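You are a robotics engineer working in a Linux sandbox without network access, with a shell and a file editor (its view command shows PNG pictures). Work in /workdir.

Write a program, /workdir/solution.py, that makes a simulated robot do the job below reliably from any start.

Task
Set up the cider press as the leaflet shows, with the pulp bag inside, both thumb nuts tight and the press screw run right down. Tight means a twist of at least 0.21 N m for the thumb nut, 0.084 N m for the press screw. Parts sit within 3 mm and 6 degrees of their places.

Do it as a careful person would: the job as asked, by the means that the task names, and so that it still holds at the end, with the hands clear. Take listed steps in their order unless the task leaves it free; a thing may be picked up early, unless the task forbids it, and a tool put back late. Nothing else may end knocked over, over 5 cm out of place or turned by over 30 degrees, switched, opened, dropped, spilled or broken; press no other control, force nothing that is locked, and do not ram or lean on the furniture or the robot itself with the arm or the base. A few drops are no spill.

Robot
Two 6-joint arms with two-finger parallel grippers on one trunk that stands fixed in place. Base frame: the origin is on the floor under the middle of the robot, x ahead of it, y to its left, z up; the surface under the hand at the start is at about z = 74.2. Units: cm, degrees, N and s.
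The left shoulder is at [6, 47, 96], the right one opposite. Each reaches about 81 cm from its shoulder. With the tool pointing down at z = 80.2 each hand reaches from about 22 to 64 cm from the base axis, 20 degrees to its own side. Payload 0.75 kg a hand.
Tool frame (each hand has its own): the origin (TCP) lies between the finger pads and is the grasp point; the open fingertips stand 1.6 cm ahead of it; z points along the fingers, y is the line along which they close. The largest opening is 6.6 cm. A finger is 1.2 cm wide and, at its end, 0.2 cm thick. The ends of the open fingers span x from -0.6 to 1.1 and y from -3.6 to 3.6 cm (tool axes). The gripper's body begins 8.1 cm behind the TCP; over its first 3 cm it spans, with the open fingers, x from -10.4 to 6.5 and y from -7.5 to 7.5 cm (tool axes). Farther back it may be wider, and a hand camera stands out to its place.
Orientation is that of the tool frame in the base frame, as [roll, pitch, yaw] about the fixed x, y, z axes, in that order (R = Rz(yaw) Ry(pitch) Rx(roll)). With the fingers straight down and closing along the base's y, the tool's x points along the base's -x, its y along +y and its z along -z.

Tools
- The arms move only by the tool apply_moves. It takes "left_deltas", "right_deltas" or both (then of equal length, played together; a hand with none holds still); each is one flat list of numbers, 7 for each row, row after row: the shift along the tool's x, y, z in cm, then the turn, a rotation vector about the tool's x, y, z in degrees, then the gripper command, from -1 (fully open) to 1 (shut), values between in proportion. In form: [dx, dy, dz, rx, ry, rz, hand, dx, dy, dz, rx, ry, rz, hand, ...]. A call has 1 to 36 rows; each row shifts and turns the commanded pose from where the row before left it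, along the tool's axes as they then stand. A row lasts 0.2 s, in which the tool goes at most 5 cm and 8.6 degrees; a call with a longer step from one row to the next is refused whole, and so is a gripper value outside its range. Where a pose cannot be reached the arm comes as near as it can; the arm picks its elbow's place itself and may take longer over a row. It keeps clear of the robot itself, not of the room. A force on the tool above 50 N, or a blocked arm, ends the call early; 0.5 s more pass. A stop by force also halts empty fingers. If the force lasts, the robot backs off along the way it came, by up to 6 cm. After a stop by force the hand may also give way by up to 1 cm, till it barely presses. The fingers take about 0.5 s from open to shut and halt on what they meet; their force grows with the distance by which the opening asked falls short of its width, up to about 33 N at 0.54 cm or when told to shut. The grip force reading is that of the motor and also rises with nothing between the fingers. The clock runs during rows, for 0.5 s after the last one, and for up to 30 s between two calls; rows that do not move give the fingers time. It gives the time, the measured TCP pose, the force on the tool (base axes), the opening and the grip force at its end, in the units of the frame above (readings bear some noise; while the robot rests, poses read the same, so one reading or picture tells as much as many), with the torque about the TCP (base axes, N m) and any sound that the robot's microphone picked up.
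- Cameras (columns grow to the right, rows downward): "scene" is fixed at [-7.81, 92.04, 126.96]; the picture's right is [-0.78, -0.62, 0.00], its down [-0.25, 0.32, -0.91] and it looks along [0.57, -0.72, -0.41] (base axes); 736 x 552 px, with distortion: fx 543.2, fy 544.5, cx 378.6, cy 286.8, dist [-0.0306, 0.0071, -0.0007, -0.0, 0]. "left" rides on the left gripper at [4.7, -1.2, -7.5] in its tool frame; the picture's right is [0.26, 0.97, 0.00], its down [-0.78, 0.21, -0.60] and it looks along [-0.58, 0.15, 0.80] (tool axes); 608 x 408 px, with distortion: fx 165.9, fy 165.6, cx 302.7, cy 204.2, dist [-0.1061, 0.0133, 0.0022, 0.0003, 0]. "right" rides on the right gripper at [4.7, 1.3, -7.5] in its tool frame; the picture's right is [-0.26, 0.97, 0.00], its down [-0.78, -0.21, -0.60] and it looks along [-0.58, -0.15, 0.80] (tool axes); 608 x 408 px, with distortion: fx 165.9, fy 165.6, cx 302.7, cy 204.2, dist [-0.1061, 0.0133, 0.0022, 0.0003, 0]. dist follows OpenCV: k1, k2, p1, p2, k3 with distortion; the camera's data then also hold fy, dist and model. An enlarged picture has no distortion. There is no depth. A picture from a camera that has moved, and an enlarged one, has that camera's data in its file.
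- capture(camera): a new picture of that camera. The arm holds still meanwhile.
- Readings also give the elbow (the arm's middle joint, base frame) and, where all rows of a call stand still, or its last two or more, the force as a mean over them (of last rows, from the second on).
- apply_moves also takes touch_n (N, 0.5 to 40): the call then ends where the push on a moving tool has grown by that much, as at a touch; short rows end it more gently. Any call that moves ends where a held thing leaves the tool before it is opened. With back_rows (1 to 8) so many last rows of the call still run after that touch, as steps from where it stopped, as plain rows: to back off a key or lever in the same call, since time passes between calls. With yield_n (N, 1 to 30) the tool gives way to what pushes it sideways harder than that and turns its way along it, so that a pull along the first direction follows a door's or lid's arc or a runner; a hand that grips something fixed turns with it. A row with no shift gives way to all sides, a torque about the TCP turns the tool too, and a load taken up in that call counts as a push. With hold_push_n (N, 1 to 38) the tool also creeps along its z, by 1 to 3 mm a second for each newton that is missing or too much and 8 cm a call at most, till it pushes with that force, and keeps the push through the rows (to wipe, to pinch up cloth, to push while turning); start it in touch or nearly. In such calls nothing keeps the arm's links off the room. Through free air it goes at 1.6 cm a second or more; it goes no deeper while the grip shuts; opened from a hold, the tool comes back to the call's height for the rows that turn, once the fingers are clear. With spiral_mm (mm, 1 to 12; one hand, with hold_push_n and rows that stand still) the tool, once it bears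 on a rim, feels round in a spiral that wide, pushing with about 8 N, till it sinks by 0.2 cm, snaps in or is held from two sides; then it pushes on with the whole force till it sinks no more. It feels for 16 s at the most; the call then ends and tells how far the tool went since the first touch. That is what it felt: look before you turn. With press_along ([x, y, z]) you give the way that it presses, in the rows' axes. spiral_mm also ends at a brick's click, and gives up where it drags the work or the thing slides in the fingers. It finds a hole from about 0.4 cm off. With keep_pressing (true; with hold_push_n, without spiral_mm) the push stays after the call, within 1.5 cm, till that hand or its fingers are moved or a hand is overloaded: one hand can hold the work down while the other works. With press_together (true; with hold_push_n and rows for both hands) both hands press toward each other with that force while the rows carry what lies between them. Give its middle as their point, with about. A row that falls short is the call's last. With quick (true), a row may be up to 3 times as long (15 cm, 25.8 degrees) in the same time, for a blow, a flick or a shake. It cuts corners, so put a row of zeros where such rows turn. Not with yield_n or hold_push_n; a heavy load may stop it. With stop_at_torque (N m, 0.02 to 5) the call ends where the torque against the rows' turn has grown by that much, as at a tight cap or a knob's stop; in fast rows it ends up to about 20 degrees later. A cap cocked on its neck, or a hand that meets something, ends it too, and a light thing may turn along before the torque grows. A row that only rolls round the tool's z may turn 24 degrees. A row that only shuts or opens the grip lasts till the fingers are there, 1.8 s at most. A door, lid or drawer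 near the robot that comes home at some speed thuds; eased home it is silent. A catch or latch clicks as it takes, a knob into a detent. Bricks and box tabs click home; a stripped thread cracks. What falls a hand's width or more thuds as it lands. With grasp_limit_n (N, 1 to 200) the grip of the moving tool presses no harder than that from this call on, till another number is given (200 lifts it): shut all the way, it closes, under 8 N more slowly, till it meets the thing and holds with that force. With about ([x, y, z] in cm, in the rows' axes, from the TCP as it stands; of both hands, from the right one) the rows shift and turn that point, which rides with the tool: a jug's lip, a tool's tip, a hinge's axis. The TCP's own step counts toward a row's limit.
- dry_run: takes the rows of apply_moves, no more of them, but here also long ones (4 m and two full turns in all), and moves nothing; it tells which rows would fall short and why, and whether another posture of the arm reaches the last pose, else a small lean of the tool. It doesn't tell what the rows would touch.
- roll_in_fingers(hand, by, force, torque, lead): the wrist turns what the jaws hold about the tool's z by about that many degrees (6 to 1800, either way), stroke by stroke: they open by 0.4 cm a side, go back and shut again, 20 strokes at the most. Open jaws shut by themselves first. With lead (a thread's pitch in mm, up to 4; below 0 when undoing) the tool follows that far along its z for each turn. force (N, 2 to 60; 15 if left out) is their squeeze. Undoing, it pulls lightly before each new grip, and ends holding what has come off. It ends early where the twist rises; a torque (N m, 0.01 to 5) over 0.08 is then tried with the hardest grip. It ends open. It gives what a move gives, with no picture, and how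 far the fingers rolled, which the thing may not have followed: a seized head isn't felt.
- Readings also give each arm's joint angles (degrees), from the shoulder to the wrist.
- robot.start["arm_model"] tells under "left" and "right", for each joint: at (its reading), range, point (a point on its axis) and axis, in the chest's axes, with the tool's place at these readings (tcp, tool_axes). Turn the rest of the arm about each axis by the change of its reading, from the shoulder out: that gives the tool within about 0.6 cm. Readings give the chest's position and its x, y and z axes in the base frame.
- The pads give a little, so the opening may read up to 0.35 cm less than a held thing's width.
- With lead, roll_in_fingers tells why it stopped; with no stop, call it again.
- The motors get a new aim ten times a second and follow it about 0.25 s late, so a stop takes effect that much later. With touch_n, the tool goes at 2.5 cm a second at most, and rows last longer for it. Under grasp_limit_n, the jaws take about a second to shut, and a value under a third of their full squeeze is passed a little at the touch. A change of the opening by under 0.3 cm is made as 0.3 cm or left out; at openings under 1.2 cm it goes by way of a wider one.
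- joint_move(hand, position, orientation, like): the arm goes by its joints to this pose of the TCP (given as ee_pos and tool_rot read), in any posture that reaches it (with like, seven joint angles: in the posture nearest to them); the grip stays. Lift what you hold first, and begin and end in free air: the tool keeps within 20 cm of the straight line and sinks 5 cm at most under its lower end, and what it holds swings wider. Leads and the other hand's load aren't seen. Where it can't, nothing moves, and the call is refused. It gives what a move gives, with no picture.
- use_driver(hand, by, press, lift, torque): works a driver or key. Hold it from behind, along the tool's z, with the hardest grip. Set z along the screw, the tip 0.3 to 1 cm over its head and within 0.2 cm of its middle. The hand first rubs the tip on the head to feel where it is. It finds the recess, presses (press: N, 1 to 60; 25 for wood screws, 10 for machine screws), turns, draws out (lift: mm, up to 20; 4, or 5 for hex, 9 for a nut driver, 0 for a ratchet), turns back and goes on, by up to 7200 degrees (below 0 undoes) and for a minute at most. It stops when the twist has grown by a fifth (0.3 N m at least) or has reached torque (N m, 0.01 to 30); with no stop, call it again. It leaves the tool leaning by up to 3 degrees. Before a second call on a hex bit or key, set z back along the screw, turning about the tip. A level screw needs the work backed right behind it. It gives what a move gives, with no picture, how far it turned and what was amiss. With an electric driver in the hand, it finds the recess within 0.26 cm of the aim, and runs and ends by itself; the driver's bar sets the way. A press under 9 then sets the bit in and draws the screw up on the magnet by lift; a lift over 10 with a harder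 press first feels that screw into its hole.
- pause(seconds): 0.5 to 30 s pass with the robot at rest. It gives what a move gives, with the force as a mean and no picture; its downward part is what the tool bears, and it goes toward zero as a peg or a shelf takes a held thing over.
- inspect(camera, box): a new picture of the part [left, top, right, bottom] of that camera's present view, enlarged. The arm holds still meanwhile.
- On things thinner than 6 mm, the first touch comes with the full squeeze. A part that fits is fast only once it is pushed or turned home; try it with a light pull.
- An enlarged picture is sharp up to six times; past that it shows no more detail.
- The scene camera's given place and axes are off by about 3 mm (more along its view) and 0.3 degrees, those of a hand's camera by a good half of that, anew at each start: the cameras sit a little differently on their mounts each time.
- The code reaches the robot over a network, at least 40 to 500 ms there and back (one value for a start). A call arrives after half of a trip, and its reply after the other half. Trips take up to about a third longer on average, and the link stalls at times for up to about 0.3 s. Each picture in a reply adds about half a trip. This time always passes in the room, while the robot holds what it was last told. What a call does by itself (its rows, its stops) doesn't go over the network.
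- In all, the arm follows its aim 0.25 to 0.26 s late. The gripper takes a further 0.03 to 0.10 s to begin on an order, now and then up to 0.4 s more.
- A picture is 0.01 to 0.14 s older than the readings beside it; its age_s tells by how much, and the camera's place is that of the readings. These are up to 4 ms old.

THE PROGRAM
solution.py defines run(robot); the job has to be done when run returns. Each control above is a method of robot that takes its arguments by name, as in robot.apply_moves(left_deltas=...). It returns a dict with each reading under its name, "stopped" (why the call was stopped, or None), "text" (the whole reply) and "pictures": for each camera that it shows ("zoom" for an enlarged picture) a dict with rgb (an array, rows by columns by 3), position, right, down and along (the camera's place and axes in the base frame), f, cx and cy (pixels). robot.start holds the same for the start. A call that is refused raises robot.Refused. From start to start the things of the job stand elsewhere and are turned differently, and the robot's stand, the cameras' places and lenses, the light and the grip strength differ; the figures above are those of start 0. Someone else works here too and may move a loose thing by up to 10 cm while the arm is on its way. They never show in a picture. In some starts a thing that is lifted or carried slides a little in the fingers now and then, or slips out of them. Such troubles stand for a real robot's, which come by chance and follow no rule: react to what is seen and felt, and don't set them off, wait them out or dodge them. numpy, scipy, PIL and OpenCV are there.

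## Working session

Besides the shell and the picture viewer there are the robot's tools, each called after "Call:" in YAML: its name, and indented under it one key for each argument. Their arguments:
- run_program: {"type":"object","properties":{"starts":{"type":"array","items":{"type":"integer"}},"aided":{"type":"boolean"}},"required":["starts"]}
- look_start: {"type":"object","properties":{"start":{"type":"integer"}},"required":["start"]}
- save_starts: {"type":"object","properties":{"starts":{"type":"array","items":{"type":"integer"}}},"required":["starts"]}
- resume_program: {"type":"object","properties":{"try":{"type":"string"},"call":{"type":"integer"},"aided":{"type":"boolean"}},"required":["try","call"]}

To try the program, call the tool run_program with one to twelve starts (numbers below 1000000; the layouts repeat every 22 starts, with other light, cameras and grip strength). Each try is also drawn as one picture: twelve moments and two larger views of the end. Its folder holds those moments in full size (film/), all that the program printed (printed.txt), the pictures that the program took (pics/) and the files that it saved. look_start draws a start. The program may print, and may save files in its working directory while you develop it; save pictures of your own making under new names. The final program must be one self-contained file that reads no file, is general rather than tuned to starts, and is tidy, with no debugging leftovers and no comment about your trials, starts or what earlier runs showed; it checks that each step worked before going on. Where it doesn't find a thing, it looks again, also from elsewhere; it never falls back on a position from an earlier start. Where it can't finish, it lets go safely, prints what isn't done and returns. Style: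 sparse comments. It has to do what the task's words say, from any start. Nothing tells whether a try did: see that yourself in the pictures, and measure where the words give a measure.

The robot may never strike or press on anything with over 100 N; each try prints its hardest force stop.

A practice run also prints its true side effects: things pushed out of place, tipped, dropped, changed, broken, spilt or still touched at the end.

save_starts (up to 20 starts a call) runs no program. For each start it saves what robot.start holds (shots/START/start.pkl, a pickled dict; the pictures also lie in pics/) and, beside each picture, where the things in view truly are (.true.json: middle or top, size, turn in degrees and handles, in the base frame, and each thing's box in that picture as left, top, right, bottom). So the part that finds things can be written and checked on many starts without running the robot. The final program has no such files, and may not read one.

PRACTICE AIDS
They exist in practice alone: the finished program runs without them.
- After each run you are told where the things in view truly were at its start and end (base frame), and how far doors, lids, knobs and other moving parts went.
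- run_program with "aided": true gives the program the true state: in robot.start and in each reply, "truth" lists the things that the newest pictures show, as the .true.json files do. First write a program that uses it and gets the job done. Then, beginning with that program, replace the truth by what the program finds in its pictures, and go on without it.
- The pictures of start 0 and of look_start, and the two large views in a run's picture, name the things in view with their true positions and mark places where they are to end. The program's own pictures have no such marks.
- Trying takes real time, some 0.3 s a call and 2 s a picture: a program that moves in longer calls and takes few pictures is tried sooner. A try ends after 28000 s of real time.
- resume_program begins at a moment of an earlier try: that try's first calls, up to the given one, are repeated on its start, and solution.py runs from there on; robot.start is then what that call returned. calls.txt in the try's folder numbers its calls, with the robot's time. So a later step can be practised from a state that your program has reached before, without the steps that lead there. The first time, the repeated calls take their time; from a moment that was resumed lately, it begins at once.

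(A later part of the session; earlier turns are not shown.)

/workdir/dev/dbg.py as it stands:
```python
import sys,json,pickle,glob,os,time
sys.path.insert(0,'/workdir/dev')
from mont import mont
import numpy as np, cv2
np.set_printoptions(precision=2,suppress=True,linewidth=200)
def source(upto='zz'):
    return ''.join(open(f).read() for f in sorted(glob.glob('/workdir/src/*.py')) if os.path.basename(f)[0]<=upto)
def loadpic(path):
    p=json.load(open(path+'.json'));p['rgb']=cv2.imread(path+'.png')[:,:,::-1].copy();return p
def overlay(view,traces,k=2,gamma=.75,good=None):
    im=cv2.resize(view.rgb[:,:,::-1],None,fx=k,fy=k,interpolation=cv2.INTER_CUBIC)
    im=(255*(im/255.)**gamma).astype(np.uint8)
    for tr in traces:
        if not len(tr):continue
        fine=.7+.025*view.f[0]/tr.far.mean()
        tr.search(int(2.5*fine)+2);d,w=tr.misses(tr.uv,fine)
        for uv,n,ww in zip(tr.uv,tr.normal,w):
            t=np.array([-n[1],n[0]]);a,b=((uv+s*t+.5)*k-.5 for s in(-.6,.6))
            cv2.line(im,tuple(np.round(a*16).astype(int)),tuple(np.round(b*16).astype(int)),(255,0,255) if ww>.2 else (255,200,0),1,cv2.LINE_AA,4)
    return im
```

```bash
cd /workdir; cat src/i_hands.py
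```

```text
class Grip:
    """A hold on a part: the point between the pads, how far ahead of the TCP it lies, and the hand's axes."""

    def __init__(self, point, width, tilt=0.0, ahead=0.0, way=0.0, play=1.8, lie=np.eye(3), lean=0.0, skew=0.0,
                 favour=0.0):
        self.point, self.width, self.ahead, self.play = point, width, ahead, play
        self.axes = lie.T @ downward(point, tilt, way)[:3, :3]
        self.lean = shift(z=ahead) @ frame(turn([lean, 0, 0] + skew * downward(point, tilt)[2, :3])) @ shift(z=-ahead)
        self.cost = tilt / 25 + abs(lean) / 3 + abs(skew) / 10 - favour

    def pose(self, scale):
        return frame(self.axes, np.multiply(self.point, scale)) @ shift(z=-self.ahead) @ self.lean

    def way_back(self, T):
        across = (T @ inv(self.lean))[:3, 1]
        return -T[:3, 2] if T[2, 2] > -0.52 else unit(UP - across * across[2])

    def opening(self, scale):
        return min(self.width * scale + self.play, 6.6)


def low_grip(y, floor, width, tilt, favour=0.0):
    """A grip whose fingertips just clear the floor."""
    return Grip((0, y, floor + 0.25 + 0.6 * np.cos(tilt * RAD) + np.sin(tilt * RAD)), width, tilt, 1.05, favour=favour)


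def cross_grips(rest, points, axis, width, tilts=(0, 15, 30, 45, 56)):
    """Grips from above across a limb, along this axis, of a part that rests thus."""
    return [Grip(at(inv(rest), [x, y, max(z, low_grip(0, 0, 0, tilt).point[2])]), width, tilt, 1.05,
                 heading(rest[:3, axis]) + way, 1.3 + abs(skew) / 12, rest[:3, :3], skew=skew)
            for x, y, z in at(rest, points) for tilt in tilts for way in (0, 180) for skew in about(28 * (tilt > 40), 28)]


TILTS = (0, 15, 30)
# The grips by which the left hand fits each part, and all those by which a hand can take it.
GRIPS = {"stave": [Grip((0, 0, STAVE_LENGTH - 0.3), 0.96, 15, way=180, play=2.0)],
         "hoop": [low_grip(y, 0.75, 1.65, tilt) for tilt in TILTS for y in (-5.6, 5.6)],
         "bag": [low_grip(0, 9.7, 1.9, tilt, tilt / 7) for tilt in (*TILTS, 42, 52)],
         "plate": [low_grip(0, 0.85, 4.4, tilt) for tilt in TILTS],
         "beam": [low_grip(0, 0, 2.92, tilt) for tilt in TILTS]
         + [Grip((0, 0, 1.15), 2.92, ahead=1.05, play=1.2, lean=lean) for lean in (-11, 11)],
         "nut": [low_grip(0, 0.15, 2.9, 0)],
         "screw": [Grip((0, 0, 0), 2.68, ahead=0.8)]}
HANDLES = {"stave": GRIPS["stave"] + [Grip((0, 0, STAVE_LENGTH - 6.5), 0.96, 62, play=2.0, favour=6)]
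           + [Grip((0, 0, STAVE_LENGTH - 0.9), width, tilt, 1.05, way, 1.3, favour=-1.5)
              for width, way in ((0.96, 0), (2.5, 90)) for tilt in (-18, 0, 18)]
           + [grip for rest, width in zip(RESTS["stave"], (2.5, 0.96))
              for grip in cross_grips(rest, [(0, 0, z) for z in (4.5, 2.6, 1.0)], 2, width)],
           "hoop": GRIPS["hoop"] + cross_grips(RESTS["hoop"][1], [(0, 6.33, 0.6)], 0, 0.25, TILTS),
           "bag": GRIPS["bag"],
           "plate": GRIPS["plate"] + [low_grip(0, 0.85, 4.4, 45)],
           "beam": GRIPS["beam"] + [grip for rest, width in zip(RESTS["beam"], (2.92, 1.5, 2.92))
                                    for grip in cross_grips(rest, [(-7, 0, 0.75), (7, 0, 0.75)], 0, width, (25, 45))],
           "nut": [low_grip(0, 0, 2.9, tilt) for tilt in (*TILTS, 40, 52)],
           "screw": [grip for spin in (-7, 7) for points, axis, width in (([(0, 0, z) for z in (-6, -7.5, -8.7)], 2, 1.22),
                                                                          ([(x, 0, 0) for x in (-3.1, 3.1)], 0, 0.8))
                     for grip in cross_grips(lying(85, 0, spin, 1.34), points, axis, width)]}


class Hands(Bench):
    def best_turn(self, arm, part, T, G, opening, rise=3.0, ignore=(), roll=None, step=0):
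        """Merit of the best of the part's like turns at T, for a hand that holds it at G, and that turn."""
        best = (-1000, -1000, np.eye(4))
        for like in part.likes(step):
            E = T @ like @ G
            if E[2, 2] < -0.25:
                merit = self.merit(arm, E, (part, *ignore), opening) + min(arm.spare(moved(E, rise * UP)) - 5, 0)
                merit -= 0 if roll is None else abs(arm.joints_for(E)[5] - roll) / 3
                strain = 0.3 * part.heavy * norm(flat(at(E, [0, 0, -arm.links[2]]) - arm.shoulder))
                best = max(best, (merit - strain, merit, like), key=lambda choice: choice[0])
        return best[1:]

    def rate(self, arm, part, T, grip):
        return self.best_turn(arm, part, T, grip.pose(self.scale), grip.opening(self.scale), ignore=self.belief.arms)[0]

    def plan_grip(self, arm, part, grips, goal=None, rise=3.0):
        """The best grip for taking the part from where it is and setting it at the goal, and the merit of taking it."""
        best = (-np.inf, -np.inf, None)
        for grip in sorted(grips, key=lambda grip: grip.cost):
            if best[0] > -1.5 - grip.cost:
                break
            merit = self.rate(arm, part, part.pose(), grip)
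            score = merit - grip.cost + 3 * min(merit + 5, 0)
            if goal is not None and score > best[0]:
                score += self.best_turn(arm, part, goal, grip.pose(self.scale), grip.width + 0.8, rise, self.belief.arms)[0]
            best = max(best, (score, merit, grip), key=lambda choice: choice[0])
        return best[1:]

    def close_in(self, arm, T, point=(0, 0, 0), tolerance=0.1, way=UP):
        """Comes down to T in shrinking steps, until the point of the hand is over its place."""
        arm.glide(moved(T, 0.6 * way), 1.5)
        for _ in range(6):
            arm.glide(T, 1.0)
            miss = at(T, point) - at(arm.pose(), point)
            log("close_in", miss, gap(arm.pose(), T)[3:])
            if norm(miss - 0.7 * way * (miss @ way)) < tolerance:
                break

    def shut_on(self, arm, part, width):
        arm.fingers(0)
        log("grip", part.name, arm.opening, width * self.scale)
        if not -0.65 < arm.opening - width * self.scale < (0.6 if part is self.bag else 0.35):
            raise Trouble(f"the {arm.side} hand missed the {part.name}")
        arm.held = arm.opening

    def attach(self, arm, part, grip):
        """Shuts the hand on the part, which the pads centre."""
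        self.shut_on(arm, part, grip.width)
        G = grip.pose(self.scale) @ inv(grip.lean)
        slip, across = gap(G, inv(part.pose()) @ arm.pose()), G[:3, 1]
        slip = np.r_[slip[:3] - across * (slip[:3] @ across), across * (slip[3:] @ across)]
        part.put(arm, inv(nudge(G, slip)), IN_HAND)

    def sight(self, arm, part, doubt=NUDGED, marks=()):
        """Checks from where the hand is that the part, and what carries it, is still there."""
        parts = [part, *marks] + [part.parent] * isinstance(part.parent, Part)
        parts[-1].doubt(doubt * [1, 1, 1, 1, 1, parts[-1].period > 0])
        shares = self.belief.observe(arm, arm.picture(part.body(), 20), parts, 0.45)
        if shares[part] < 0.45:
            lost = parts[-1] if shares[parts[-1]] < 0.45 else part
            lost.known = False
            raise Trouble(f"the {lost.name} is not where it was")

    def pick(self, arm, part, grip):
        G, opening = grip.pose(self.scale), grip.opening(self.scale)
        merit, like = self.best_turn(arm, part, part.pose(), G, opening)
        if merit < -12:
            raise Trouble(f"the {arm.side} hand cannot get at the {part.name}")
        part.relabel(like)
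        arm.grip, way = 1 - opening / 3.3, grip.way_back(part.pose() @ G)
        posture = arm.joints_for(part.pose() @ G)
        for back in [5 * way + 7 * UP] * (part.parent is self.rack and arm is self.right) + [5 * way]:
            self.travel(arm, arm.within(moved(part.pose() @ G, back)), posture)
            self.sight(arm, part)
        self.close_in(arm, moved(part.pose() @ G, 2.2 * way), tolerance=0.2, way=way)
        self.sight(arm, part, JOGGED)
        self.close_in(arm, part.pose() @ G, (0, 0, 1), 0.12, way)
        if arm.off(part.pose() @ G) > 0.7:
            raise Trouble(f"the {arm.side} hand does not get down to the {part.name}")
        on_table = part.body()[:, 2].min() < self.table + 0.5
        self.attach(arm, part, grip)
        if part.heavy and on_table:
            self.draw_in(arm)
        way = self.way_up(arm, arm.pose()) if on_table else UP
        lift = next((k for k in (3.5, 7, 10) if self.clearance(arm, moved(arm.pose(), k * way)) > 0.3), 13)
        arm.glide(arm.within(moved(arm.pose(), lift * way)), 1.2)

    def draw_in(self, arm):
        """Slides a heavy load toward the shoulder, which cannot raise it at full stretch."""
        T, home = moved(arm.pose(), 0.8 * UP), flat(arm.shoulder - arm.pose()[:3, 3])
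        steps = [k * bearing(heading(home) + a) for a in about(60, 15) for k in (3, 6, 9, 12)]
        free = [d for d in steps if arm.spare(moved(T, d)) > 3 and self.clearance(arm, T, sweep=np.linspace(0, d, 6)[1:]) > 0.6]
        if free and norm(home) > 52:
            arm.glide(moved(T, min(free, key=lambda d: max(norm(home - d), 50) + 0.05 * norm(d))), 2.0)

    def let_go(self, arm, part, parent, sigma, play=0.8, rise=4.0):
        ground = shift(z=self.table) if parent is None else parent.pose()
        part.put(parent, inv(ground) @ part.pose(), sigma)
        arm.fingers(arm.held + play)
        arm.glide(arm.within(moved(arm.pose(), rise * UP)), 1.5)

    def check_hold(self, arm, part, marks=(), points=None):
        """Looks at a held part, with the marks beside it, and follows it if it has slid in the fingers."""
        belief, T, rocks = self.belief, part.local(), part is self.hoop
        part.doubt(IN_HAND * [1, 1, 1, 1 + 1.5 * rocks, 1, 1])
        x, P = belief.x.copy(), belief.P.copy()
        share, *others = belief.observe(arm, arm.picture(part.body() if points is None else points, 14), [part, *marks]).values()
        if marks and max(others) < 0.4:
            self.base.known = False
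            raise Trouble("the base is not where it was")
        if share < (0.75 if rocks else 0.62):
            first = (share + 0.08, belief.x, belief.P)
            belief.x, belief.P = x, P
            part.doubt(3 * IN_HAND)
            guesses = [gap(T, frame(turn([b, a, 0])) @ T) for a in about(40, 8) for b in about(8 * rocks, 8)]
            share = belief.best_fit(arm, arm.picture(part.body(), 45), [part, *marks], part.slot, guesses)
            log("slid", part.name, first[0] - 0.08, share, gap(T, part.local()))
            share, belief.x, belief.P = max(first, (share, belief.x, belief.P), key=lambda fit: fit[0])
        if share < 0.4:
            raise Trouble(f"the {part.name} does not show in the {part.parent.side} hand")

    def lower(self, arm, part, goal, depth, marks=(), push=0.4, foot=(0, 0, 0), roll=None, rim=0.0):
        """Lowers the held part to goal(), a seat this deep; gives how far it stayed above it.

        A shallow seat that seems to be missed is compared with its rim, which is felt that far aside."""
        twist = self.best_turn(arm, part, goal(), inv(part.local()), arm.held + 0.8, depth + 1.5, (), roll, 5 * bool(roll))[1]

        def hand(height, aside=0):
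            return moved(goal() @ twist @ inv(part.local()), height * UP + aside)

        def sink(height, aside=0, **options):
            arm.glide(hand(height, aside), 0.5, free=False, **options)
            return (at(part.pose(), foot) - at(goal() @ twist, foot))[2]

        self.travel(arm, arm.within(hand(depth + 2.0)))
        mouth, stuck = depth - 0.45 if depth else np.inf, False
        for attempt, aside in enumerate([0, 0, *circle(0.16, 4), *circle(0.3, 4) @ rz(45)]):
            self.base.doubt(JOGGED)
            for height, tolerance in ((1.1, 0.3), (0.4, 0.08)):
                self.check_hold(arm, part, marks, np.r_[part.body(), part.body(goal())])
                self.close_in(arm, hand(depth + height, aside), at(part.local(), foot), tolerance)
            short = sink(max(depth - 0.9, -push), aside)
            log("lower", part.name, attempt, short, depth, gap(arm.pose(), hand(short)), arm.force)
            if short < mouth:
                if short > 1.2:
                    short = sink(0.6, touch_n=12)
                if short < 1.8 and depth > 0.9 - push:
                    short = sink(-push)
                log("seated", part.name, short, gap(arm.pose(), hand(short)), arm.force)
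                if short < 0.6 or stuck:
                    return short
                stuck = True
            arm.glide(hand(depth + 1.1), 1.0)
            if rim and not attempt:
                aside = rim * arm.pose()[:3, 1]
                self.close_in(arm, hand(depth + 0.4, aside), at(part.local(), foot), 0.15)
                mouth = sink(depth - 0.9, aside) - 0.25
                log("rim", mouth + 0.25, arm.force)
                arm.glide(hand(depth + 1.1, aside), 1.0)
        raise Trouble(f"the {part.name} does not go in")

    def set_down(self, arm, part, spot):
        self.lower(arm, part, lambda: shift(z=self.table) @ spot, 0, push=0.25)
        self.let_go(arm, part, None, ON_TABLE)
        self.lay(part, spot)
        self.sight(arm, part, JOGGED)

    def apart(self, H, G):
        """The room between two hands that hold a part at H and G."""
        P = at(inv(H) @ G, self.left.shape(4))
        return min(solid.distance(P).min() + (solid not in BODY) for solid in BODY + OPEN_FINGERS)

    def passing(self, part):
        """The grips from which the left hand can take the part over."""
        holds = [like @ grip.pose(self.scale) for like in part.likes() for grip in GRIPS[part.name]]
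        return [grip for grip in self.handles(part) if any(self.apart(grip.pose(self.scale), G) > 1.5 for G in holds)]

    def handles(self, part):
        """The grips that touch the part with the pads alone."""
        return [grip for grip in HANDLES[part.name] if grip in GRIPS[part.name]
                or part.distance(at(grip.pose(self.scale), self.left.shape(grip.width * self.scale + 0.5)), np.eye(4)) > 0]

    def meeting(self, part):
        """Where both hands have room to hold the part that is in the right one, its like turn and the left's grip."""
        left, right = self.left, self.right
        holds = [(min(self.apart(inv(part.local() @ like), grip.pose(self.scale)) - 2, 0), like, grip)
                 for grip in GRIPS[part.name] for like in part.likes()]
        edge, choices, best = self.inland(), [], (-30, None)
        for room, like, grip in sorted(holds, key=lambda hold: -hold[0])[:4]:
            H, G = inv(part.local() @ like), grip.pose(self.scale)
            for lean, x, y, way in product((0, 15, 30, 50, 70, 90), (25, 30, 35), (-3, 3), (75, 100)):
                R = rz(way) @ turn([0, lean, 0]) @ rz(-heading(H[:3, 2]))
                T = frame(R, [x, y, self.table + 30] - R @ G[:3, 3])
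                spare = min(room, left.spare(T @ G @ shift(z=-6)) - 4, right.spare(T @ H @ shift(z=-7)))
                swing = angle(part.pose()[:3, :3] @ like[:3, 2], T[:3, 2])
                choices.append((10 * spare - swing / 30 + 0.2 * min(edge[cells(T[:3, 3])] - 12, 0), T, like, grip, H, G))
        for merit, T, like, grip, H, G in sorted(choices, key=lambda choice: -choice[0]):
            if merit > best[0]:
                merit += self.merit(right, T @ H, [left]) + self.merit(left, T @ G, [right, part])
                best = max(best, (merit, (T, like, grip)), key=lambda choice: choice[0])
        if best[1] is None:
            raise Trouble(f"the {part.name} cannot be handed over")
        return best[1]

    def hand_over(self, part):
        """The right hand holds the part at a place between the arms, and the left grips it there."""
        left, right = self.left, self.right
        place, like, grip = self.meeting(part)
        part.relabel(like)
        G, left.grip = grip.pose(self.scale), 1 - grip.opening(self.scale) / 3.3
        self.park(left, 16 if part.name in ("stave", "screw") else 35)
        self.travel(right, place @ inv(part.local()))
        self.travel(left, part.pose() @ G @ shift(z=-5.5))
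        part.doubt(IN_HAND * 1.7)
        for back in (2.6, 0):
            self.check_hold(left, part)
            T = part.pose() @ G @ shift(z=-back)
            self.close_in(left, T, tolerance=0.3 if back else 0.12, way=UP if T[2, 2] < -0.8 else -T[:3, 2])
        self.attach(left, part, grip)
        right.fingers(right.held + 2.2)
        right.glide(right.pose() @ shift(z=-7))
        self.travel(right, max((moved(right.pose(), [0, -10, z]) for z in (0, 4, 8)), key=lambda T: min(self.clearance(right, T), 3)))

    def spot_for(self, part, user, wanted, barred=np.inf):
        """An arm and its grips to lay the part on a free place from which the user takes it by a wanted grip, and that place."""
        if part.parent in self.belief.arms:
            G = inv(part.local())
            movers = [(part.parent, [Grip(G[:3, 3] / self.scale, part.parent.held, play=0.8, lie=turn([0, 180, 0]) @ G[:3, :3].T)])]
        else:
            movers = [(arm, [grip for grip in self.handles(part) if self.rate(arm, part, part.pose(), grip) > -6])
                      for arm in (user, self.other(user))]
        others = np.concatenate([p.body() for p in self.belief.known if p is not part])
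        room, away = np.minimum(np.minimum(distances(others) - 2.2, barred - 2.5), self.inland() - 2), distances(part.body())
        grid = np.mgrid[24:70, -55:65, 0:1].reshape(3, -1).T
        spare = np.array([user.stretch(p + (self.table + 3) * UP) for p in grid])

        def tilt(rest, grip):
            return min(angle((rest @ like @ grip.pose(1))[:3, 2], -UP) for like in part.likes(90 * (not part.period)))

        for rest in part.rests():
            takes = [grip for grip in wanted if tilt(rest, grip) < 65]
            able = [(arm, [grip for grip in grips if tilt(rest, grip) < 70]) for arm, grips in movers]
            choices, tried = [], []
            for a in range(0, 360, 360 if rest[2, 2] ** 2 > 0.9 and not part.period else 30) if takes else ():
                T = frame(rz(heading(part.pose()[:3, 0]) + a)) @ rest
                T = moved(T, -flat(part.body(T).mean(0)))
                under = cells(grid[:, None] + part.body(T))
                least = room[under].min(1)
                cost = away[under].max(1) - 3 * np.minimum(least, 2.5) - 1.2 * np.minimum(spare, 4)
                good = (least >= 0) & (spare > 1 - max(tilt(rest, grip) for grip in takes) / 4) & (spare < 30)
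                choices += [(c, a % 180 if rest[2, 2] > 0.9 else a, p, T) for c, p in zip(cost[good], grid[good])]
            for _, a, p, T in sorted(choices, key=lambda choice: choice[0]):
                if len(tried) < 40 and all(a != b or norm(p - q) > 2.5 for b, q in tried):
                    tried.append((a, p))
                    goal = moved(T, p + self.table * UP)
                    for arm, grips in able:
                        if self.can_hold(arm, part, goal, grips) and self.can_hold(user, part, goal, takes):
                            return arm, part, moved(T, p), grips
        return None

    def can_hold(self, arm, part, T, grips):
        return any(self.rate(arm, part, T, grip) > -4.5 for grip in grips)

    def shift_part(self, arm, part, spot, grips):
        self.park(self.other(arm))
        if part.parent is not arm:
            self.pick(arm, part, self.plan_grip(arm, part, grips, moved(spot, self.table * UP))[1])
        self.set_down(arm, part, spot)

    def fetch(self, part, goal, rise=3.0):
        """Gets the part into the left hand: at once, from the right hand, or after laying it in a better place."""
        left, right, wanted = self.left, self.right, GRIPS[part.name]
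        if not part.known:
            self.find_again(part, [goal])
        for _ in range(6):
            if part.parent is right:
                self.hand_over(part)
            if part.parent is left:
                return
            arm, (merit, grip) = left, self.plan_grip(left, part, wanted, goal, rise)
            passing = self.passing(part) if merit < -5.5 else []
            other = self.plan_grip(right, part, passing)
            if other[0] > merit:
                arm, (merit, grip) = right, other
            move = merit < -5.5 and (self.spot_for(part, left, wanted) or self.spot_for(part, right, passing)
                                     or self.spot_for(part, right if part is self.screw else left, self.handles(part)))
            log("fetch", part.name, arm.side, merit, bool(move))
            if move:
                self.shift_part(*move)
            elif merit > -12:
                self.park(self.other(arm), 16 if arm is right and part.point()[1] < -12 else 35)
                self.pick(arm, part, grip)
            else:
                break
        raise Trouble(f"no hand can get at the {part.name}")

    def towed(self, hitch, way):
        """The base's poses, centimetre by centimetre, while its ring is drawn along a line at this bearing."""
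        front, back = (flat(self.base.point(*r * bearing(hitch))) for r in (RING, -RING))
        for _ in range(36):
            along = unit(front - back) * RING * self.scale
            yield frame(rz(heading(along) - hitch), front - along + self.table * UP)
            front, back = front + bearing(way), front - 2 * along

    def ring_hold(self, T, hitch, flip):
        """The left hand on the ring of a base at T, leaning as far as its reach demands."""
        tip = at(T, (RING * bearing(hitch) + 3.0 * UP) * self.scale)
        for lean in range(0, 36, 2):
            R = turn(lean * bearing(heading(tip - self.left.shoulder) - 90)) @ T[:3, :3]
            E = frame(R, tip) @ downward((0, 0, 1.65), 0, hitch + flip)
            if self.left.spare(moved(E, 3 * UP)) > 6:
                break
        return E

    def tows(self, lack):
        """Ways to draw the base until nothing lacks, the cheapest first, with the parts that must make way."""
        costs = {self.plate: 1.5, self.hoop: 2, self.beam: 2, self.bag: 2, **dict.fromkeys(self.nuts, 1)}
        things = [p for p in self.aboard(None) if p is not self.base]
        home, now, found = heading(self.left.shoulder - self.base.point()), distances(self.base.body()), []
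        for hitch in (-126, -90, -54, 54, 90, 126):
            facing = heading(self.base.pose()[:3, 0]) + hitch
            for way in facing + np.arange(-50, 51, 10) if abs(wrap(facing - home)) < 75 else ():
                track = list(self.towed(hitch, way))
                end = next((k for k, T in enumerate(track) if lack(T) < -0.8), None)
                if not end:
                    continue
                swept = np.concatenate([self.base.body(T) for T in track[1:end + 1]])
                lane = distances(swept)
                blockers = [p for p in things if lane[cells(p.body())].min() < min(2.2, now[cells(p.body())].min())]
                cost = end / 15 + abs(way - facing) / 40 + 0.3 * max(15 - self.inland()[cells(track[end][:3, 3])], 0)
                if self.top[cells(swept[swept[:, 2] < self.table + 1])].mean() > 0.995 and all(p in costs for p in blockers):
                    found += [(cost + sum(costs[p] for p in moving), hitch, track[:end + 1], moving, swept)
                              for moving in (blockers, blockers + [self.bag])[:1 + (self.bag in set(things) - set(blockers))]]
        return sorted(found, key=lambda tow: tow[0])

    def plan_tow(self, lack):
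        left, base = self.left, self.base
        aboard = [base, self.right] + self.aboard(base)
        for _, hitch, track, blockers, swept in self.tows(lack):
            choices = []
            for flip in (-90, 90):
                poses = [self.ring_hold(T, hitch, flip) for T in track[::3] + track[-1:]]
                own = min(base.distance(at(E, BODY_CLOUD), T) for E, T in zip(poses, track[::3] + track[-1:]))
                choices.append((min(self.merit(left, E, aboard + blockers, 3.2) for E in poses) + 20 * min(own - 1.2, 0),
                                flip, np.concatenate([at(E, BODY_CLOUD) for E in poses])))
            merit, flip, hand = max(choices, key=lambda choice: choice[0])
            if merit < -5:
                continue
            moves, places = [], {part: part.start for part in blockers}
            for part in sorted(blockers, key=lambda p: -np.ptp(p.points[:, :2])):
                barred = np.r_[swept, hand[hand[:, 2] < part.body()[:, 2].max() + 2.5], right_of(0)]
                move = self.spot_for(part, left, GRIPS[part.name], distances(barred))
                if move is None:
                    break
                moves.append(move)
                part.start = move[2]
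            for part, start in places.items():
                part.start = start
            if len(moves) == len(blockers):
                return hitch, flip, track, moves
        return None

    def draw(self, hitch, flip, track):
        """Draws the base along the track by its ring, with as much force as it turns out to need."""
        left, base = self.left, self.base
        poses = [self.ring_hold(T, hitch, flip) for T in track]
        way, pull, press, done = unit(flat(gap(poses[0], poses[-1]))), 18.0, 4.0, 0
        for end in (*range(1, len(poses) - 1, 2), len(poses) - 1):
            force = pull * way - (press + 0.5 * pull * np.tan(angle(poses[end][:3, 2], -UP) * RAD)) * UP
            stopped = left.follow([left.pulling(E, force) for E in poses[done:end + 1]], free=False)
            lag, rise = gap(left.pose(), poses[end])[:3] @ np.c_[way, -UP]
            log("towed", end, pull, lag, left.force, left.opening, gap(left.pose(), poses[end])[2:])
            pull, press, done = np.clip(pull + 12 * lag, 0, 42), np.clip(press + 8 * rise, 0, 16), end
            if stopped or lag > 3:
                break
        base.put(None, moved(track[done], -self.table * UP), [1.5, 1.5, 0.1, 0.2, 0.2, 5])
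        left.glide(left.pose(), 1.0, free=False)
        return track[:done + 1]

    def tow(self, lack):
        """Draws the base toward the left arm until lack(its pose) is gone."""
        left, base = self.left, self.base
        for _ in range(12):
            plan = lack(base.pose()) > 0.5 and (self.plan_tow(lack) or self.plan_tow(lambda T: lack(T) - 0.6 * lack(base.pose())))
            if not plan:
                break
            hitch, flip, track, moves = plan
            log("tow", hitch, len(track), track[-1][:3, 3], flip, [(m[0].side, m[1].name, m[2][:2, 3]) for m in moves])
            for move in moves:
                self.shift_part(*move)
            self.park(self.right)
            left.fingers(3.2)
            self.travel(left, self.viewpoint(left, base))
            self.sight(left, base)
            if norm(base.point() - track[0][:3, 3]) > 1.5:
                continue
            self.travel(left, moved(self.ring_hold(base.pose(), hitch, flip), 3.5 * UP))
            self.sight(left, base)
            self.close_in(left, moved(self.ring_hold(base.pose(), hitch, flip), 2.3 * UP), tolerance=0.2)
            self.close_in(left, self.ring_hold(base.pose(), hitch, flip), tolerance=0.25)
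            left.fingers(0)
            log("rim", left.opening)
            track = self.draw(hitch, flip, track)
            left.fingers(3.2)
            left.glide(left.within(moved(left.pose(), 4 * UP)), 1.5)
            left.glide(left.within(moved(left.pose(), 15 * UP)))
            self.travel(left, self.viewpoint(left, base))
            guesses = [gap(track[-1], T @ frame(rz(a))) for T in track[::-3] for a in about(16, 8)]
            self.belief.best_fit(left, left.picture(np.r_[base.body(), base.body(track[0])], 10), [base], base.slot, guesses)
            self.sight(left, base, JOGGED)
            log("base at", base.point(), heading(base.pose()[:3, 0]), heading(track[-1][:3, 0]), lack(base.pose()))
        if lack(base.pose()) > 2:
            raise Trouble("the base does not come within reach")
```

```bash
cd /workdir; cat src/j_job.py; cat dev/m_b.py
```

```text
# ---------------------------------------------------------------- the job

BASKET_TOP = POCKET_FLOOR + STAVE_LENGTH + 0.23
BAG_LEVEL, PLATE_LEVEL = 2.6, 12.55
# For a seated part: the share of its edges that shows, and how far it may seem aside, proud and askew.
SEATS = {"stave": (0.7, 0.4, 0.4, 4), "hoop": (0.75, 0.17, 0.25, 2.2), "bag": (0.4, 0.8, 0.9, 6),
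         "plate": (0.6, 0.17, 0.35, 4.5), "beam": (0.8, 0.3, 0.3, 2)}
NUT_TORQUE, SCREW_TORQUE = 0.21, 0.084


class Job(Hands):
    def __init__(self, robot):
        super().__init__(robot)
        self.failures, self.friction = dict.fromkeys(self.staves, 0), 0.03

    def lack(self, T):
        """Centimetres by which the left arm falls short of the work on a base at T."""
        points = [*circle(5.33, 10, RING_TOP + STAVE_LENGTH + 1), (-POST, 0, STUD_TOP + 3), (POST, 0, STUD_TOP + 3),
                  (0, 0, POST_TOP + 2.8 + SCREW_LENGTH)]
        return -min(map(self.left.stretch, at(T, np.array(points) * self.scale)))

    def make_room(self):
        """Moves the nuts out of the middle of the table and draws the base there."""
        for nut in sorted(self.nuts, key=lambda nut: -nut.point()[1]) * 2:
            move = nut.point()[1] < 32 and (self.spot_for(nut, self.left, GRIPS["nut"], distances(right_of(34)))
                                            or self.spot_for(nut, self.left, HANDLES["nut"][:3]))
            if move:
                self.shift_part(*move)
        self.tow(self.lack)
        apart = distances(self.base.body()) - 5
        for nut in self.nuts:
            move = apart[cells(nut.point())] < 3 and self.spot_for(nut, self.left, GRIPS["nut"], apart)
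            if move:
                self.shift_part(*move)

    def place(self, seat):
        return self.base.pose() @ self.base.sized(seat)

    def tap(self, part, point):
        """Presses on a point of the part with the shut fingers."""
        left = self.left
        left.fingers(0)
        poses = [frame(left.aimed(point, tilt, 0, roll), point) @ shift(-0.2, 0, -1.65) for tilt in (0, 15) for roll in about(90, 30)]
        T = max(poses, key=lambda T: self.merit(left, moved(T, 2 * UP)))
        self.travel(left, moved(T, 2.5 * UP))
        self.close_in(left, moved(T, 0.8 * UP), tolerance=0.15)
        left.glide(moved(T, -2 * UP), 0.5, free=False, touch_n=12)
        log("tap", part.name, (left.pose() - T)[2, 3], left.force)
        left.glide(left.within(moved(T, 4 * UP)), 1.5)
        left.fingers(4)

    def centre(self, part, seat, beyond):
        """Draws a part to the middle of its seat, and this far on, by shutting the fingers where they would hold it there."""
        left, way = self.left, unit(flat(self.place(seat)[:3, 3] - part.point()))
        opening = min(GRIPS[part.name][0].width * self.scale + 3, 6.6)
        holds = [frame(rz(heading(way) + a), beyond * way) @ grip.pose(self.scale) for grip in GRIPS[part.name] for a in (-90, 90)]
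        G = max((G for G in holds if G[:3, 3] @ way < 1),
                key=lambda G: self.merit(left, moved(G, self.place(seat)[:3, 3]), [part, *self.staves], opening) - 3 * G[2, 2])
        left.grip = 1 - opening / 3.3
        self.travel(left, moved(G, self.place(seat)[:3, 3] + 4 * UP))
        self.sight(left, part, JOGGED)
        self.close_in(left, moved(G, self.place(seat)[:3, 3] + 2.2 * UP), tolerance=0.2)
        self.close_in(left, moved(G, self.place(seat)[:3, 3]), (0, 0, 1), 0.06)
        left.fingers(0, 10)
        left.fingers(opening)
        left.glide(left.within(moved(left.pose(), 4 * UP)), 1.5)

    def misfit(self, part, seat):
        """How far the part is beside its seat and above it, and by how many degrees it is askew."""
        T = inv(self.base.pose()) @ part.pose()
        likes = part.likes(2 * (not part.period or part is self.screw))
        d = min((gap(self.base.sized(seat), T @ like) for like in likes), key=lambda d: norm(d[3:]))
        return np.array([norm(d[:2]), abs(d[2]), norm(d[3:])])

    def at_seat(self, part, seat):
        return part.known and part.parent not in self.belief.arms and (self.misfit(part, seat) < (1, 1.3, 11)).all()

    def measure(self, part, seat):
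        """Finds how a part lies that was left at its seat; the hoop may ride on the staves."""
        left, base, left_at, loose = self.left, self.base, part.pose(), part in (self.hoop, self.plate)
        rides = ((0.3, 0.4, 4), (0.8, 0.7, 8), (1.7, 0.4, 20)) * (part is self.hoop)
        guesses = [0] + [np.r_[aside * bearing(a) + rise * UP, tilt * bearing(a + 90)]
                         for aside, rise, tilt in rides for a in range(0, 360, 45)]
        for from_afar in (False, True)[loose:]:
            part.put(base, base.sized(seat), ASKEW if loose else 1.5 * SEATED)
            if from_afar:
                self.travel(left, self.viewpoint(left, part))
            view = left.picture(base.body(), 5) if loose else left.picture(part.body(), 30)
            share = self.belief.best_fit(left, view, [part, base], part.slot, guesses)
            likeness = Sight(left, view).likeness(left, [part])
            log("check_seat", part.name, int(from_afar), share, likeness, self.misfit(part, seat))
            if share > SEATS[part.name][0] and likeness > 0.05:
                return
        part.known = False
        self.find_again(part, [left_at])

    def settle(self, part, seat, tops):
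        """Checks the part in its seat, presses it home on the highest of its tops and centres it."""
        limits = np.array(SEATS[part.name][1:])
        for attempt in range(7):
            self.measure(part, seat)
            aside, proud, askew = misfit = self.misfit(part, seat)
            if (misfit < limits * (1 + 0.25 * max(attempt - 2, 0))).all():
                if part.parent is not self.base:
                    part.put(self.base, self.base.sized(seat), SEATED)
                return
            if not self.at_seat(part, seat):
                break
            if part in (self.hoop, self.plate) and (proud < limits[1] and askew < limits[2] or askew > 6 and attempt % 2):
                self.centre(part, seat, 0.4 if askew > 6 else 0.2 * (part is self.hoop))
            else:
                self.tap(part, max((part.point(*top) for top in tops), key=lambda p: p[2]))
        raise Trouble(f"the {part.name} is not in its seat")

    def mount(self, part, seat, mouth, tops, marks=(), push=0.4, fall=0.0):
        """Takes the part to its seat on the base, which it enters at the height of the mouth; it may slide the last way alone."""
        if not self.at_seat(part, seat):
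            goal, depth = seat @ shift(z=fall), (mouth - seat[2, 3] - fall) * self.scale
            self.fetch(part, self.place(goal), depth + 1.5)
            self.lower(self.left, part, lambda: self.place(goal), depth, [self.base, *marks], push)
            self.let_go(self.left, part, self.base, 4 * SEATED)
        self.settle(part, seat, tops)

    def fit_stave(self, pocket):
        """Takes a stray stave before those in the rack, and those from the right; one that has proved hard comes last."""
        stave = min(self.failures, key=lambda s: (s not in self.left.load() + self.right.load(), self.failures[s] // 2,
                                                  s.parent is self.rack, round(s.start[0, 3] / 2) * self.rack.pose()[1, 0]))
        try:
            self.mount(stave, pocket @ shift(z=POCKET_FLOOR), RING_TOP, [(0, 0, 0), (0, 0, STAVE_LENGTH)])
        except Trouble as trouble:
            self.failures[stave] += not isinstance(trouble, Dropped) and stave.parent is not self.base
            raise
        del self.failures[stave]

    def tighten(self, torque):
        """Turns on by degrees with the hardest grip; tells whether the part bears the torque, with some to spare."""
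        left, wanted, felt = self.left, 1.3 * torque + 0.04 + self.friction, [0]
        left.fingers(0)
        while min(felt[-2:]) < wanted and len(felt) < (30 if max(felt) > torque else 10) and left.command[5] < 171:
            left.roll(left.command[5] + np.clip((wanted - left.torque) / 0.06, 0.6, 2))
            log("probe", left.command[5] - left.q[5], left.q[5], left.torque)
            felt.append(left.torque)
        left.roll(left.q[5] + left.play[5])
        return min(felt[-2:]) >= wanted or np.median(felt[-9:]) > 1.15 * torque + 0.02 + self.friction

    def take_again(self, part, lowest):
        """Grips a part on its thread anew, with the wrist turned back."""
        left, grip = self.left, GRIPS[part.name][0]
        G, left.grip = grip.pose(self.scale), 1 - grip.opening(self.scale) / 3.3
        part.relabel(self.best_turn(left, part, part.pose(), G, grip.opening(self.scale), roll=-150)[1])
        if norm((part.pose() @ G - left.pose())[:3, 3]) > 4:
            self.travel(left, moved(part.pose() @ G, 2.5 * UP))
        else:
            left.roll(left.joints_for(part.pose() @ G)[5])
            self.friction += 0.3 * (abs(left.torque) - self.friction)
        self.sight(left, part, JOGGED, [self.beam])
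        log("height", part.local()[:3, 3] / self.scale, self.friction)
        self.close_in(left, moved(part.pose() @ G, max(lowest * self.scale - part.local()[2, 3], 0) * UP), tolerance=0.1)
        self.shut_on(left, part, grip.width)
        left.glide(moved(left.pose(), -0.15 * UP), 1.0, free=False)

    def leave_on_thread(self, part, x, T):
        left, T = self.left, inv(self.base.pose()) @ T
        part.put(self.base, frame(rz(heading(T[:3, 0])), [x * self.scale, 0, T[2, 3]]), [0.04, 0.04, 0.2, 0.5, 0.5, 8 * (part.period > 0)])
        left.fingers(GRIPS[part.name][0].opening(self.scale))
        left.glide(left.within(moved(left.pose(), 2.4 * UP)), 1.5)

    def run_down(self, part, x, mouth, lowest, length, rim, torque):
        """Enters the part's tip, this far below it, in its thread, and turns it down until it bears the torque.

        A part that binds while it is still high is cocked, and is backed off."""
        left, base, seat = self.left, self.base, shift(x, 0, mouth - 0.6 + length)
        if not (part.known and part.parent not in self.belief.arms and (self.misfit(part, seat) < (0.7, 3, 8)).all()):
            self.fetch(part, self.place(seat))
            self.park(self.right)
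            self.lower(left, part, lambda: self.place(seat), 0.6, [base, self.beam], 0.3, -length * self.scale * UP, -150, rim)
            if part in self.nuts and angle(left.pose()[:3, 2], -UP) > 3:
                log("regrip", angle(left.pose()[:3, 2], -UP))
                self.leave_on_thread(part, x, part.pose())
        part.put(base, inv(base.pose()) @ part.pose(), SEATED)
        binds = 0
        for count in range(30):
            if left.grip < 1:
                self.take_again(part, lowest)
            hold, high = inv(left.pose()) @ part.pose(), part.local()[2, 3] / self.scale > (lowest + seat[2, 3]) / 2 + 0.15
            stopped = left.roll(155, 12, stop_at_torque=0.12, grasp_limit_n=16) or left.torque > 0.12
            log("stroke", part.name, count, stopped, high, left.q[5], left.torque, left.opening, left.force, left.pose()[:3, 3])
            if stopped and high and binds < 3:
                stopped, binds = False, binds + 1
                left.roll(-165, 12)
            tight = stopped and self.tighten(torque)
            self.leave_on_thread(part, x, left.pose() @ hold)
            if tight:
                self.sight(left, part, JOGGED, [self.beam])
                log("tight at", part.local()[2, 3] / self.scale - lowest)
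                return
        raise Trouble(f"the {part.name} does not come tight")

    def steps(self):
        yield "finding the base", self.calibrate
        yield "finding the kit", self.find_kit
        yield "drawing the base within reach", self.make_room
        for k, pocket in enumerate(POCKETS):
            yield f"stave {k + 1}", self.fit_stave, pocket
        yield ("the hoop", self.mount, self.hoop, shift(z=BASKET_TOP - HOOP_HEIGHT), BASKET_TOP - 0.23,
               circle(5.6, 12, HOOP_HEIGHT), (), 0.1, 1.05)
        yield "the pulp bag", self.mount, self.bag, shift(z=BAG_LEVEL), BASKET_TOP, [(0, 0, 11.87)], [self.hoop], 0.15
        yield "the plate", self.mount, self.plate, shift(z=PLATE_LEVEL), BASKET_TOP, circle(1.5, 6, PLATE_HEIGHT), [self.hoop], 0
        yield "the beam", self.mount, self.beam, shift(z=POST_TOP), STUD_TOP, circle(8, 2, BEAM_HEIGHT)
        for k, x in enumerate((POST, -POST)):
            yield f"thumb nut {k + 1}", self.run_down, self.nuts[k], x, STUD_TOP, POST_TOP + BEAM_HEIGHT, 0, 0.9, NUT_TORQUE
        yield ("the press screw", self.run_down, self.screw, 0, POST_TOP + 1.84, PLATE_LEVEL + PLATE_HEIGHT + SCREW_LENGTH,
               SCREW_LENGTH, 1.15, SCREW_TORQUE)
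        yield "clearing the hands", self.free_hands

    def free_hands(self):
        """Lets go of what stands firm, draws both hands back and sets down what they carry."""
        arms = sorted(self.belief.arms, key=lambda arm: len(arm.load()))
        for arm in arms:
            if arm.grip == 1 and not arm.load():
                arm.fingers(arm.opening + 1.3)
        for arm in arms:
            try:
                if self.bag not in arm.load():
                    self.park(arm)
            except Trouble:
                arm.glide(arm.within(moved(arm.pose() @ shift(z=-3), 6 * UP)), 1.5)
                self.park(arm)
        if self.back < np.inf and not self.base.known:
            self.find_again(self.base)
        for arm in arms:
            for part in arm.load():
                move = self.spot_for(part, arm, self.handles(part))
                if move:
                    self.shift_part(*move)

    def recover(self):
        self.free_hands()
        if self.back < np.inf:
            self.travel(self.left, self.viewpoint(self.left, self.base))
            self.sight(self.left, self.base)
            for part in (self.rack, self.hoop, self.bag, self.plate, self.beam, *self.nuts, self.screw):
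                if not part.known:
                    self.find_again(part)
            if self.aboard(self.base):
                self.tow(lambda T: self.lack(T) - 1)

    def persist(self, step, *arguments, tries=12):
        """Does a step, and after a mishap puts things right and begins it again; tells whether it is done."""
        for attempt in range(tries):
            try:
                if attempt:
                    self.recover()
                step(*arguments)
                return True
            except Exception as mishap:
                log("MISHAP", mishap)
                print(f"{mishap}.")
        return False


def run(robot):
    job = Job(robot)
    steps = list(job.steps())
    while steps and job.persist(*steps[0][1:]):
        steps.pop(0)
    if steps:
        job.persist(job.free_hands, tries=1)
        print("Not done:", ", ".join(step[0] for step in steps))
    else:
        print("The press is set up.")
N=int(os.getcwd().split('start')[-1].split('_')[0]) if 'start' in os.getcwd() else -1
TRIES=5
DROPS={44:dict(s1=[2.7],s4=[2.9],s7=[3],hoop=[1.8],nut0=[1.9]),
46:dict(s0=[0.9],s3=[1.3],s6=[2.8],bag=[1.6],screw=[2.8]),
47:dict(s2=[3],s5=[2.85],s9=[2.9],plate=[1.8],beam=[1.7]),
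49:dict(s0=[1.15],s8=[2.8],hoop=[2],nut1=[2]),
51:dict(s5=[2.6],bag=[2.8],beam=[2]),
53:dict(s2=[1.2],s6=[3],plate=[1.6],screw=[3]),
54:dict(s3=[2.75],hoop=[1.5],bag=[3],nut0=[1.7],screw=[1.6]),
55:dict(s4=[1.1],s9=[3],plate=[2],beam=[1.85],nut1=[1.8])}.get(N,{})
```

```bash
cd /workdir; cat dev/off.py dev/holdset.py dev/ed.py; cat dev/harness.py
```

```text
import sys; sys.path.insert(0,'/workdir/dev')
from dbg import *
exec(source()+open('/workdir/dev/harness.py').read())
# collects first looks at a held stave, with the true centre in the belief's frame
import sys; sys.path.insert(0,'/workdir/dev')
from off import *
import off, re, glob
off.log=lambda *a:None
out=[]
for d in sorted(glob.glob('runs/02[235]_start*')):
    armed=False
    for l in open(d+'/log.txt'):
        if ' grip stave' in l: armed=True
        if 'INJECT' in l: armed=False
        m=re.match(r'#(\d+) \S+ +ob (\d+) l f\d+ stave (\S+) \[.*?\] TE\[(.*?)\] tilt \S+ base \S+ \[.*?\] TE\[(.*?)\]',l)
        if m and armed:
            armed=False; f='%s/ob/%04d_%03d.pkl'%(d,int(m[1]),int(m[2]))
            b,arm,view,parts,a,k=load(f)
            if parts[0].parent is not arm: continue
            r=off._obs(b,arm,view,parts,*a,**k)
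            if abs(r[parts[0]]-float(m[3]))>0.02: continue
            e=np.array(m[4].split(),float)-np.array(m[5].split(),float)
            out.append((f,at(inv(parts[1].pose()),parts[0].point(z=STAVE_LENGTH/2)-e),float(m[3]),e@parts[0].pose()[:3,:3]))
pickle.dump(out,open('tmp/holdset.pkl','wb'))
S=np.array([o[2] for o in out]);E=np.array([o[3] for o in out])
print(len(out),np.percentile(S,[0,5,25,50,75,95]),E.mean(0),E.std(0))
for o in out:
    if abs(o[3][0]-E[:,0].mean())>0.2 or o[2]<0.78: print(o[0][5:],o[2],o[3])
def sub(f,*pairs):
    f='/workdir/src/'+f+'.py' if '/' not in f else f
    s=open(f).read()
    for a,b in pairs:
        assert s.count(a)==1,(f,s.count(a),a)
        s=s.replace(a,b)
    open(f,'w').write(s)
def span(f,a,b,new):
    f='/workdir/src/'+f+'.py' if '/' not in f else f
    s=open(f).read();i=s.index(a);j=s.index(b,i+1) if b else len(s)
    open(f,'w').write(s[:i]+new+s[j:])


# ================================================================ DEV HARNESS
import sys, os, pickle, time, io
sys.path.insert(0, '/workdir/dev')
import dbg
cv2.setNumThreads(1)
np.set_printoptions(precision=2, suppress=True, linewidth=200)
class _P(pickle.Pickler):
    def persistent_id(s, o):
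        if isinstance(o, type) and globals().get(o.__name__) is o and o.__module__ == View.__module__: return ('c', o.__name__)
        if isinstance(o, Rec) or getattr(o, 'is_robot', False) is True: return ('r', '')
class _U(pickle.Unpickler):
    robot = None
    def persistent_load(s, p): return globals()[p[1]] if p[0] == 'c' else s.robot
def dump(o, path):
    with open(path, 'wb') as f: _P(f).dump(o)
def load(path, robot=None):
    u = _U(open(path, 'rb')); u.robot = robot; return u.load()
_vi = View.__init__
def _vinit(s, picture): _vi(s, picture); s.pic = picture
def _vset(s, st): _vinit(s, st[0]); s.__dict__.update(st[1])
View.__init__ = _vinit; View.__setstate__ = _vset
View.__getstate__ = lambda s: (s.pic, {k: v for k, v in s.__dict__.items() if k not in ('pic', 'rgb', 'smooth', 'gx', 'gy', 'maps')})
class Rec:
    n = 0; t = 0; truth = None; stage = ''
    def __init__(s, robot): s.r = robot; s.start = robot.start; s.Refused = robot.Refused; s.log = open('replies.txt', 'w'); s.t0 = time.time()
    def __getattr__(s, name):
        def f(**k):
            Rec.n += 1
            try: r = getattr(s.r, name)(**k)
            except s.Refused as e: print('REFUSED', Rec.n, name, e); raise
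            Rec.t = r.get('time', Rec.t); Rec.truth = r.get('truth', Rec.truth); Rec.last = r
            notes = [l for l in r['text'].split('\n') if l and not l.startswith(('stops so far', 'time', 'left_', 'right_', 'chest', 'left joints', 'right joints', 'truth', 'picture', 'Picture'))] if name not in ('capture', 'inspect') else []
            if notes: log('  !', name, ' | '.join(notes)[:400])
            return r
        return f
_logf = None
def log(*a):
    global _logf
    if _logf is None: _logf = open('log.txt', 'w') if os.getcwd().startswith('/workdir/runs') else sys.stdout
    if a[0] == 'tight way': a = (*a, why2(sys._getframe(1).f_locals))
    if a[0] == 'MISHAP':
        import traceback
        a = ('MISHAP', repr(a[1]), '>'.join('%s:%d' % (x.name, x.lineno) for x in traceback.extract_tb(a[1].__traceback__)[1:]), why(a[1]))
        if SAVE: dump(sys._getframe(1).f_locals['self'], 'mh_%04d.pkl' % Rec.n)
    print('#%d t%.0f' % (Rec.n, Rec.t), *a, file=_logf, flush=True)
_obs = Belief.observe; _depth = [0]; SAVE = os.getcwd().startswith('/workdir/runs'); _k = [0]
def _observe(s, arm, view, parts, *a, **k):
    if _depth[0] or not parts: return _obs(s, arm, view, parts, *a, **k)
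    _k[0] += 1; tag = 'ob/%04d_%03d' % (Rec.n, _k[0])
    if SAVE: os.makedirs('ob', exist_ok=True); dump((s, arm, view, parts, a, k), tag + '.pkl')
    pre = {p: inv(arm.pose()) @ p.pose() for p in parts}; R = arm.pose()[:3, :3]
    _depth[0] += 1
    try: r = _obs(s, arm, view, parts, *a, **k)
    finally: _depth[0] -= 1
    def d(p):
        g = gap(pre[p], inv(arm.pose()) @ p.pose()); return np.r_[R @ g[:3], R @ g[3:]]
    log('  ob', _k[0], arm.side[0], 'f%d' % view.f[0], *['%s %.2f %s%s' % (p.name, r[p], d(p), terr(p)) for p in parts])
    if SAVE:
        im = dbg.overlay(view, s.trace(arm, view, parts).values(), 1.5)
        cv2.putText(im, ' '.join('%s %.2f' % (p.name, r[p]) for p in parts), (4, 18), 0, .6, (0, 0, 255), 2); cv2.imwrite(tag + '.jpg', im)
    return r
Belief.observe = _observe
_fol = Arm.follow; MOVES = []
def _follow(s, path, free=True, **o):
    q0, c0, w0 = s.q.copy(), s.command.copy(), s.way.copy()
    plan = DROPS.get(Rec.stage)
    if plan and s.load() and s.grip == 1 and free and norm(gap(s.pose(), s.pose(path[-1]))[:3]) > 2.9:
        plan[0] -= 1
        if plan[0] <= 0:
            _fol(s, path[:max(1, int(len(path) * (1 + plan.pop(0))))]); part = s.load()[0]
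            log('INJECT', part.name, part.body().mean(0) - s.belief.table * UP)
            s.fingers(min(s.held + 2, 6.6)); s.fingers(0); return 'still held'
    r = _fol(s, path, free, **o)
    e = gap(s.pose(path[-1]), s.pose())
    log('mv', s.side[0], len(path), s.pose()[:3, 3], 'err', e[:3], 'dq', path[-1] - q0, 'qerr', s.q - path[-1], 'F', s.force.round(0), r or '')
    if SAVE:
        with open('moves.pkl', 'ab') as f: pickle.dump(dict(side=s.side, q0=q0, c0=c0, w0=w0, path=np.array(path), q=s.q, way=s.way, play=s.play, free=free, F=s.force), f)
    return r
Arm.follow = _follow
def terr(p):
    P = np.concatenate([at(s.T, s.points) for s in p.solids]); c = p.point(*(P.min(0) + P.max(0)) / 2); ts = tru(p.name)
    if not ts: return ''
    t = min(ts, key=lambda t: norm(t[0] - c)); m = t[0]
    if p.name == 'base': m = m + 0.79 * p.belief.scale * bearing(t[1] + 90)
    return ' TE%s tilt %s/%.0f' % (c - m, t[2], angle(p.pose()[:3, 2], UP)) if norm(m - c) < 12 else ''
def tru(name):
    return [(np.array(t['centre']), t['yaw'], t['tilt']) for t in Rec.truth or [] if name in t['name']]
NAMES = ['cal', 'kit', 'tow'] + ['s%d' % k for k in range(10)] + ['hoop', 'bag', 'plate', 'beam', 'nut0', 'nut1', 'screw', 'end']
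SKIP, LAST, DROPS = (), 'end', {}
def _identify(s, arm, part, sights, middle, hints=(), _g=Bench.identify):
    if SAVE: dump((s, arm, part, sights, middle, hints, Rec.truth), 'id_%04d_%s.pkl' % (Rec.n, part.name))
    r = _g(s, arm, part, sights, middle, hints); log('found', part.name, part.known and terr(part)); return r
Bench.identify = _identify
def _survey(s, _g=Bench.survey):
    r = _g(s)
    if SAVE and s.surveys > 1: dump((s, r, Rec.truth), 'sv_%04d.pkl' % Rec.n)
    return r
Bench.survey = _survey
def _trial(s, arm, part, T, sights, _t=Bench.trial):
    _depth[0] += 1
    try: r = _t(s, arm, part, T, sights)
    finally: _depth[0] -= 1
    log('     trial', terr(part)); return r
Bench.trial = _trial
def run(robot):
    fresh = robot.start['time'] < 0.01; robot = Rec(robot); first = 0
    if fresh: J = Job(robot)
    else:
        f, *rest = open('/workdir/dev/resume.txt').read().split(); J = load(f, robot); J.__class__ = Job
        _, n, stage = os.path.basename(f)[:-4].split('_'); Rec.n = int(n)
        first = NAMES.index(rest[0]) if rest else NAMES.index(stage) + 1
        if 'PATCH' in globals(): PATCH(J)
    for name, step in list(zip(NAMES, J.steps()))[first:NAMES.index(LAST) + 1]:
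        if name in SKIP: continue
        Rec.stage = name
        ok = J.persist(*step[1:], **({'tries': TRIES} if 'TRIES' in globals() else {}))
        log('STAGE', name, ok, 'cpu %.0f' % time.process_time()); dump(J, 'cp_%04d_%s.pkl' % (Rec.n, name if ok else 'fail'))
        if not ok:
            print('FAILED', name)
            if not DROPS or name in NAMES[:3] or not J.persist(J.free_hands, tries=1): break
def why(e):
    tb = e.__traceback__
    while tb.tb_next: tb = tb.tb_next
    L = tb.tb_frame.f_locals
    return why2(L) if tb.tb_frame.f_code.co_name == 'travel' else ''
def why2(L):
    J, arm = L['self'], L['arm']
    def who(T):
        P = at(T, arm.shape()); c = min([(t.distance(P), getattr(t, 'name', 'arm')) for t in J.belief.parts + [J.other(arm)] if getattr(t, 'known', 1) and getattr(t, 'parent', 0) is not arm], key=lambda c: c[0])
        return '%s %s %.1f/%.1f room %.0f' % (T[:3, 3].round(0), c[1], c[0], J.clearance(arm, T), arm.spare(T))
    s = 'best %.1f\n start %s %s\n end %s %s' % (L['best'][0], who(L['ends'][0][0]), arm.q.round(0), who(L['T']), arm.joints_for(L['T']).round(0))
    if L['best'][1]: s += '\n mid ' + who(min(map(arm.pose, L['best'][1]), key=lambda T: J.clearance(arm, T))) + ' minroom %.0f' % min(map(arm.room, L['best'][1]))
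    return s.replace('\n', ';')
```

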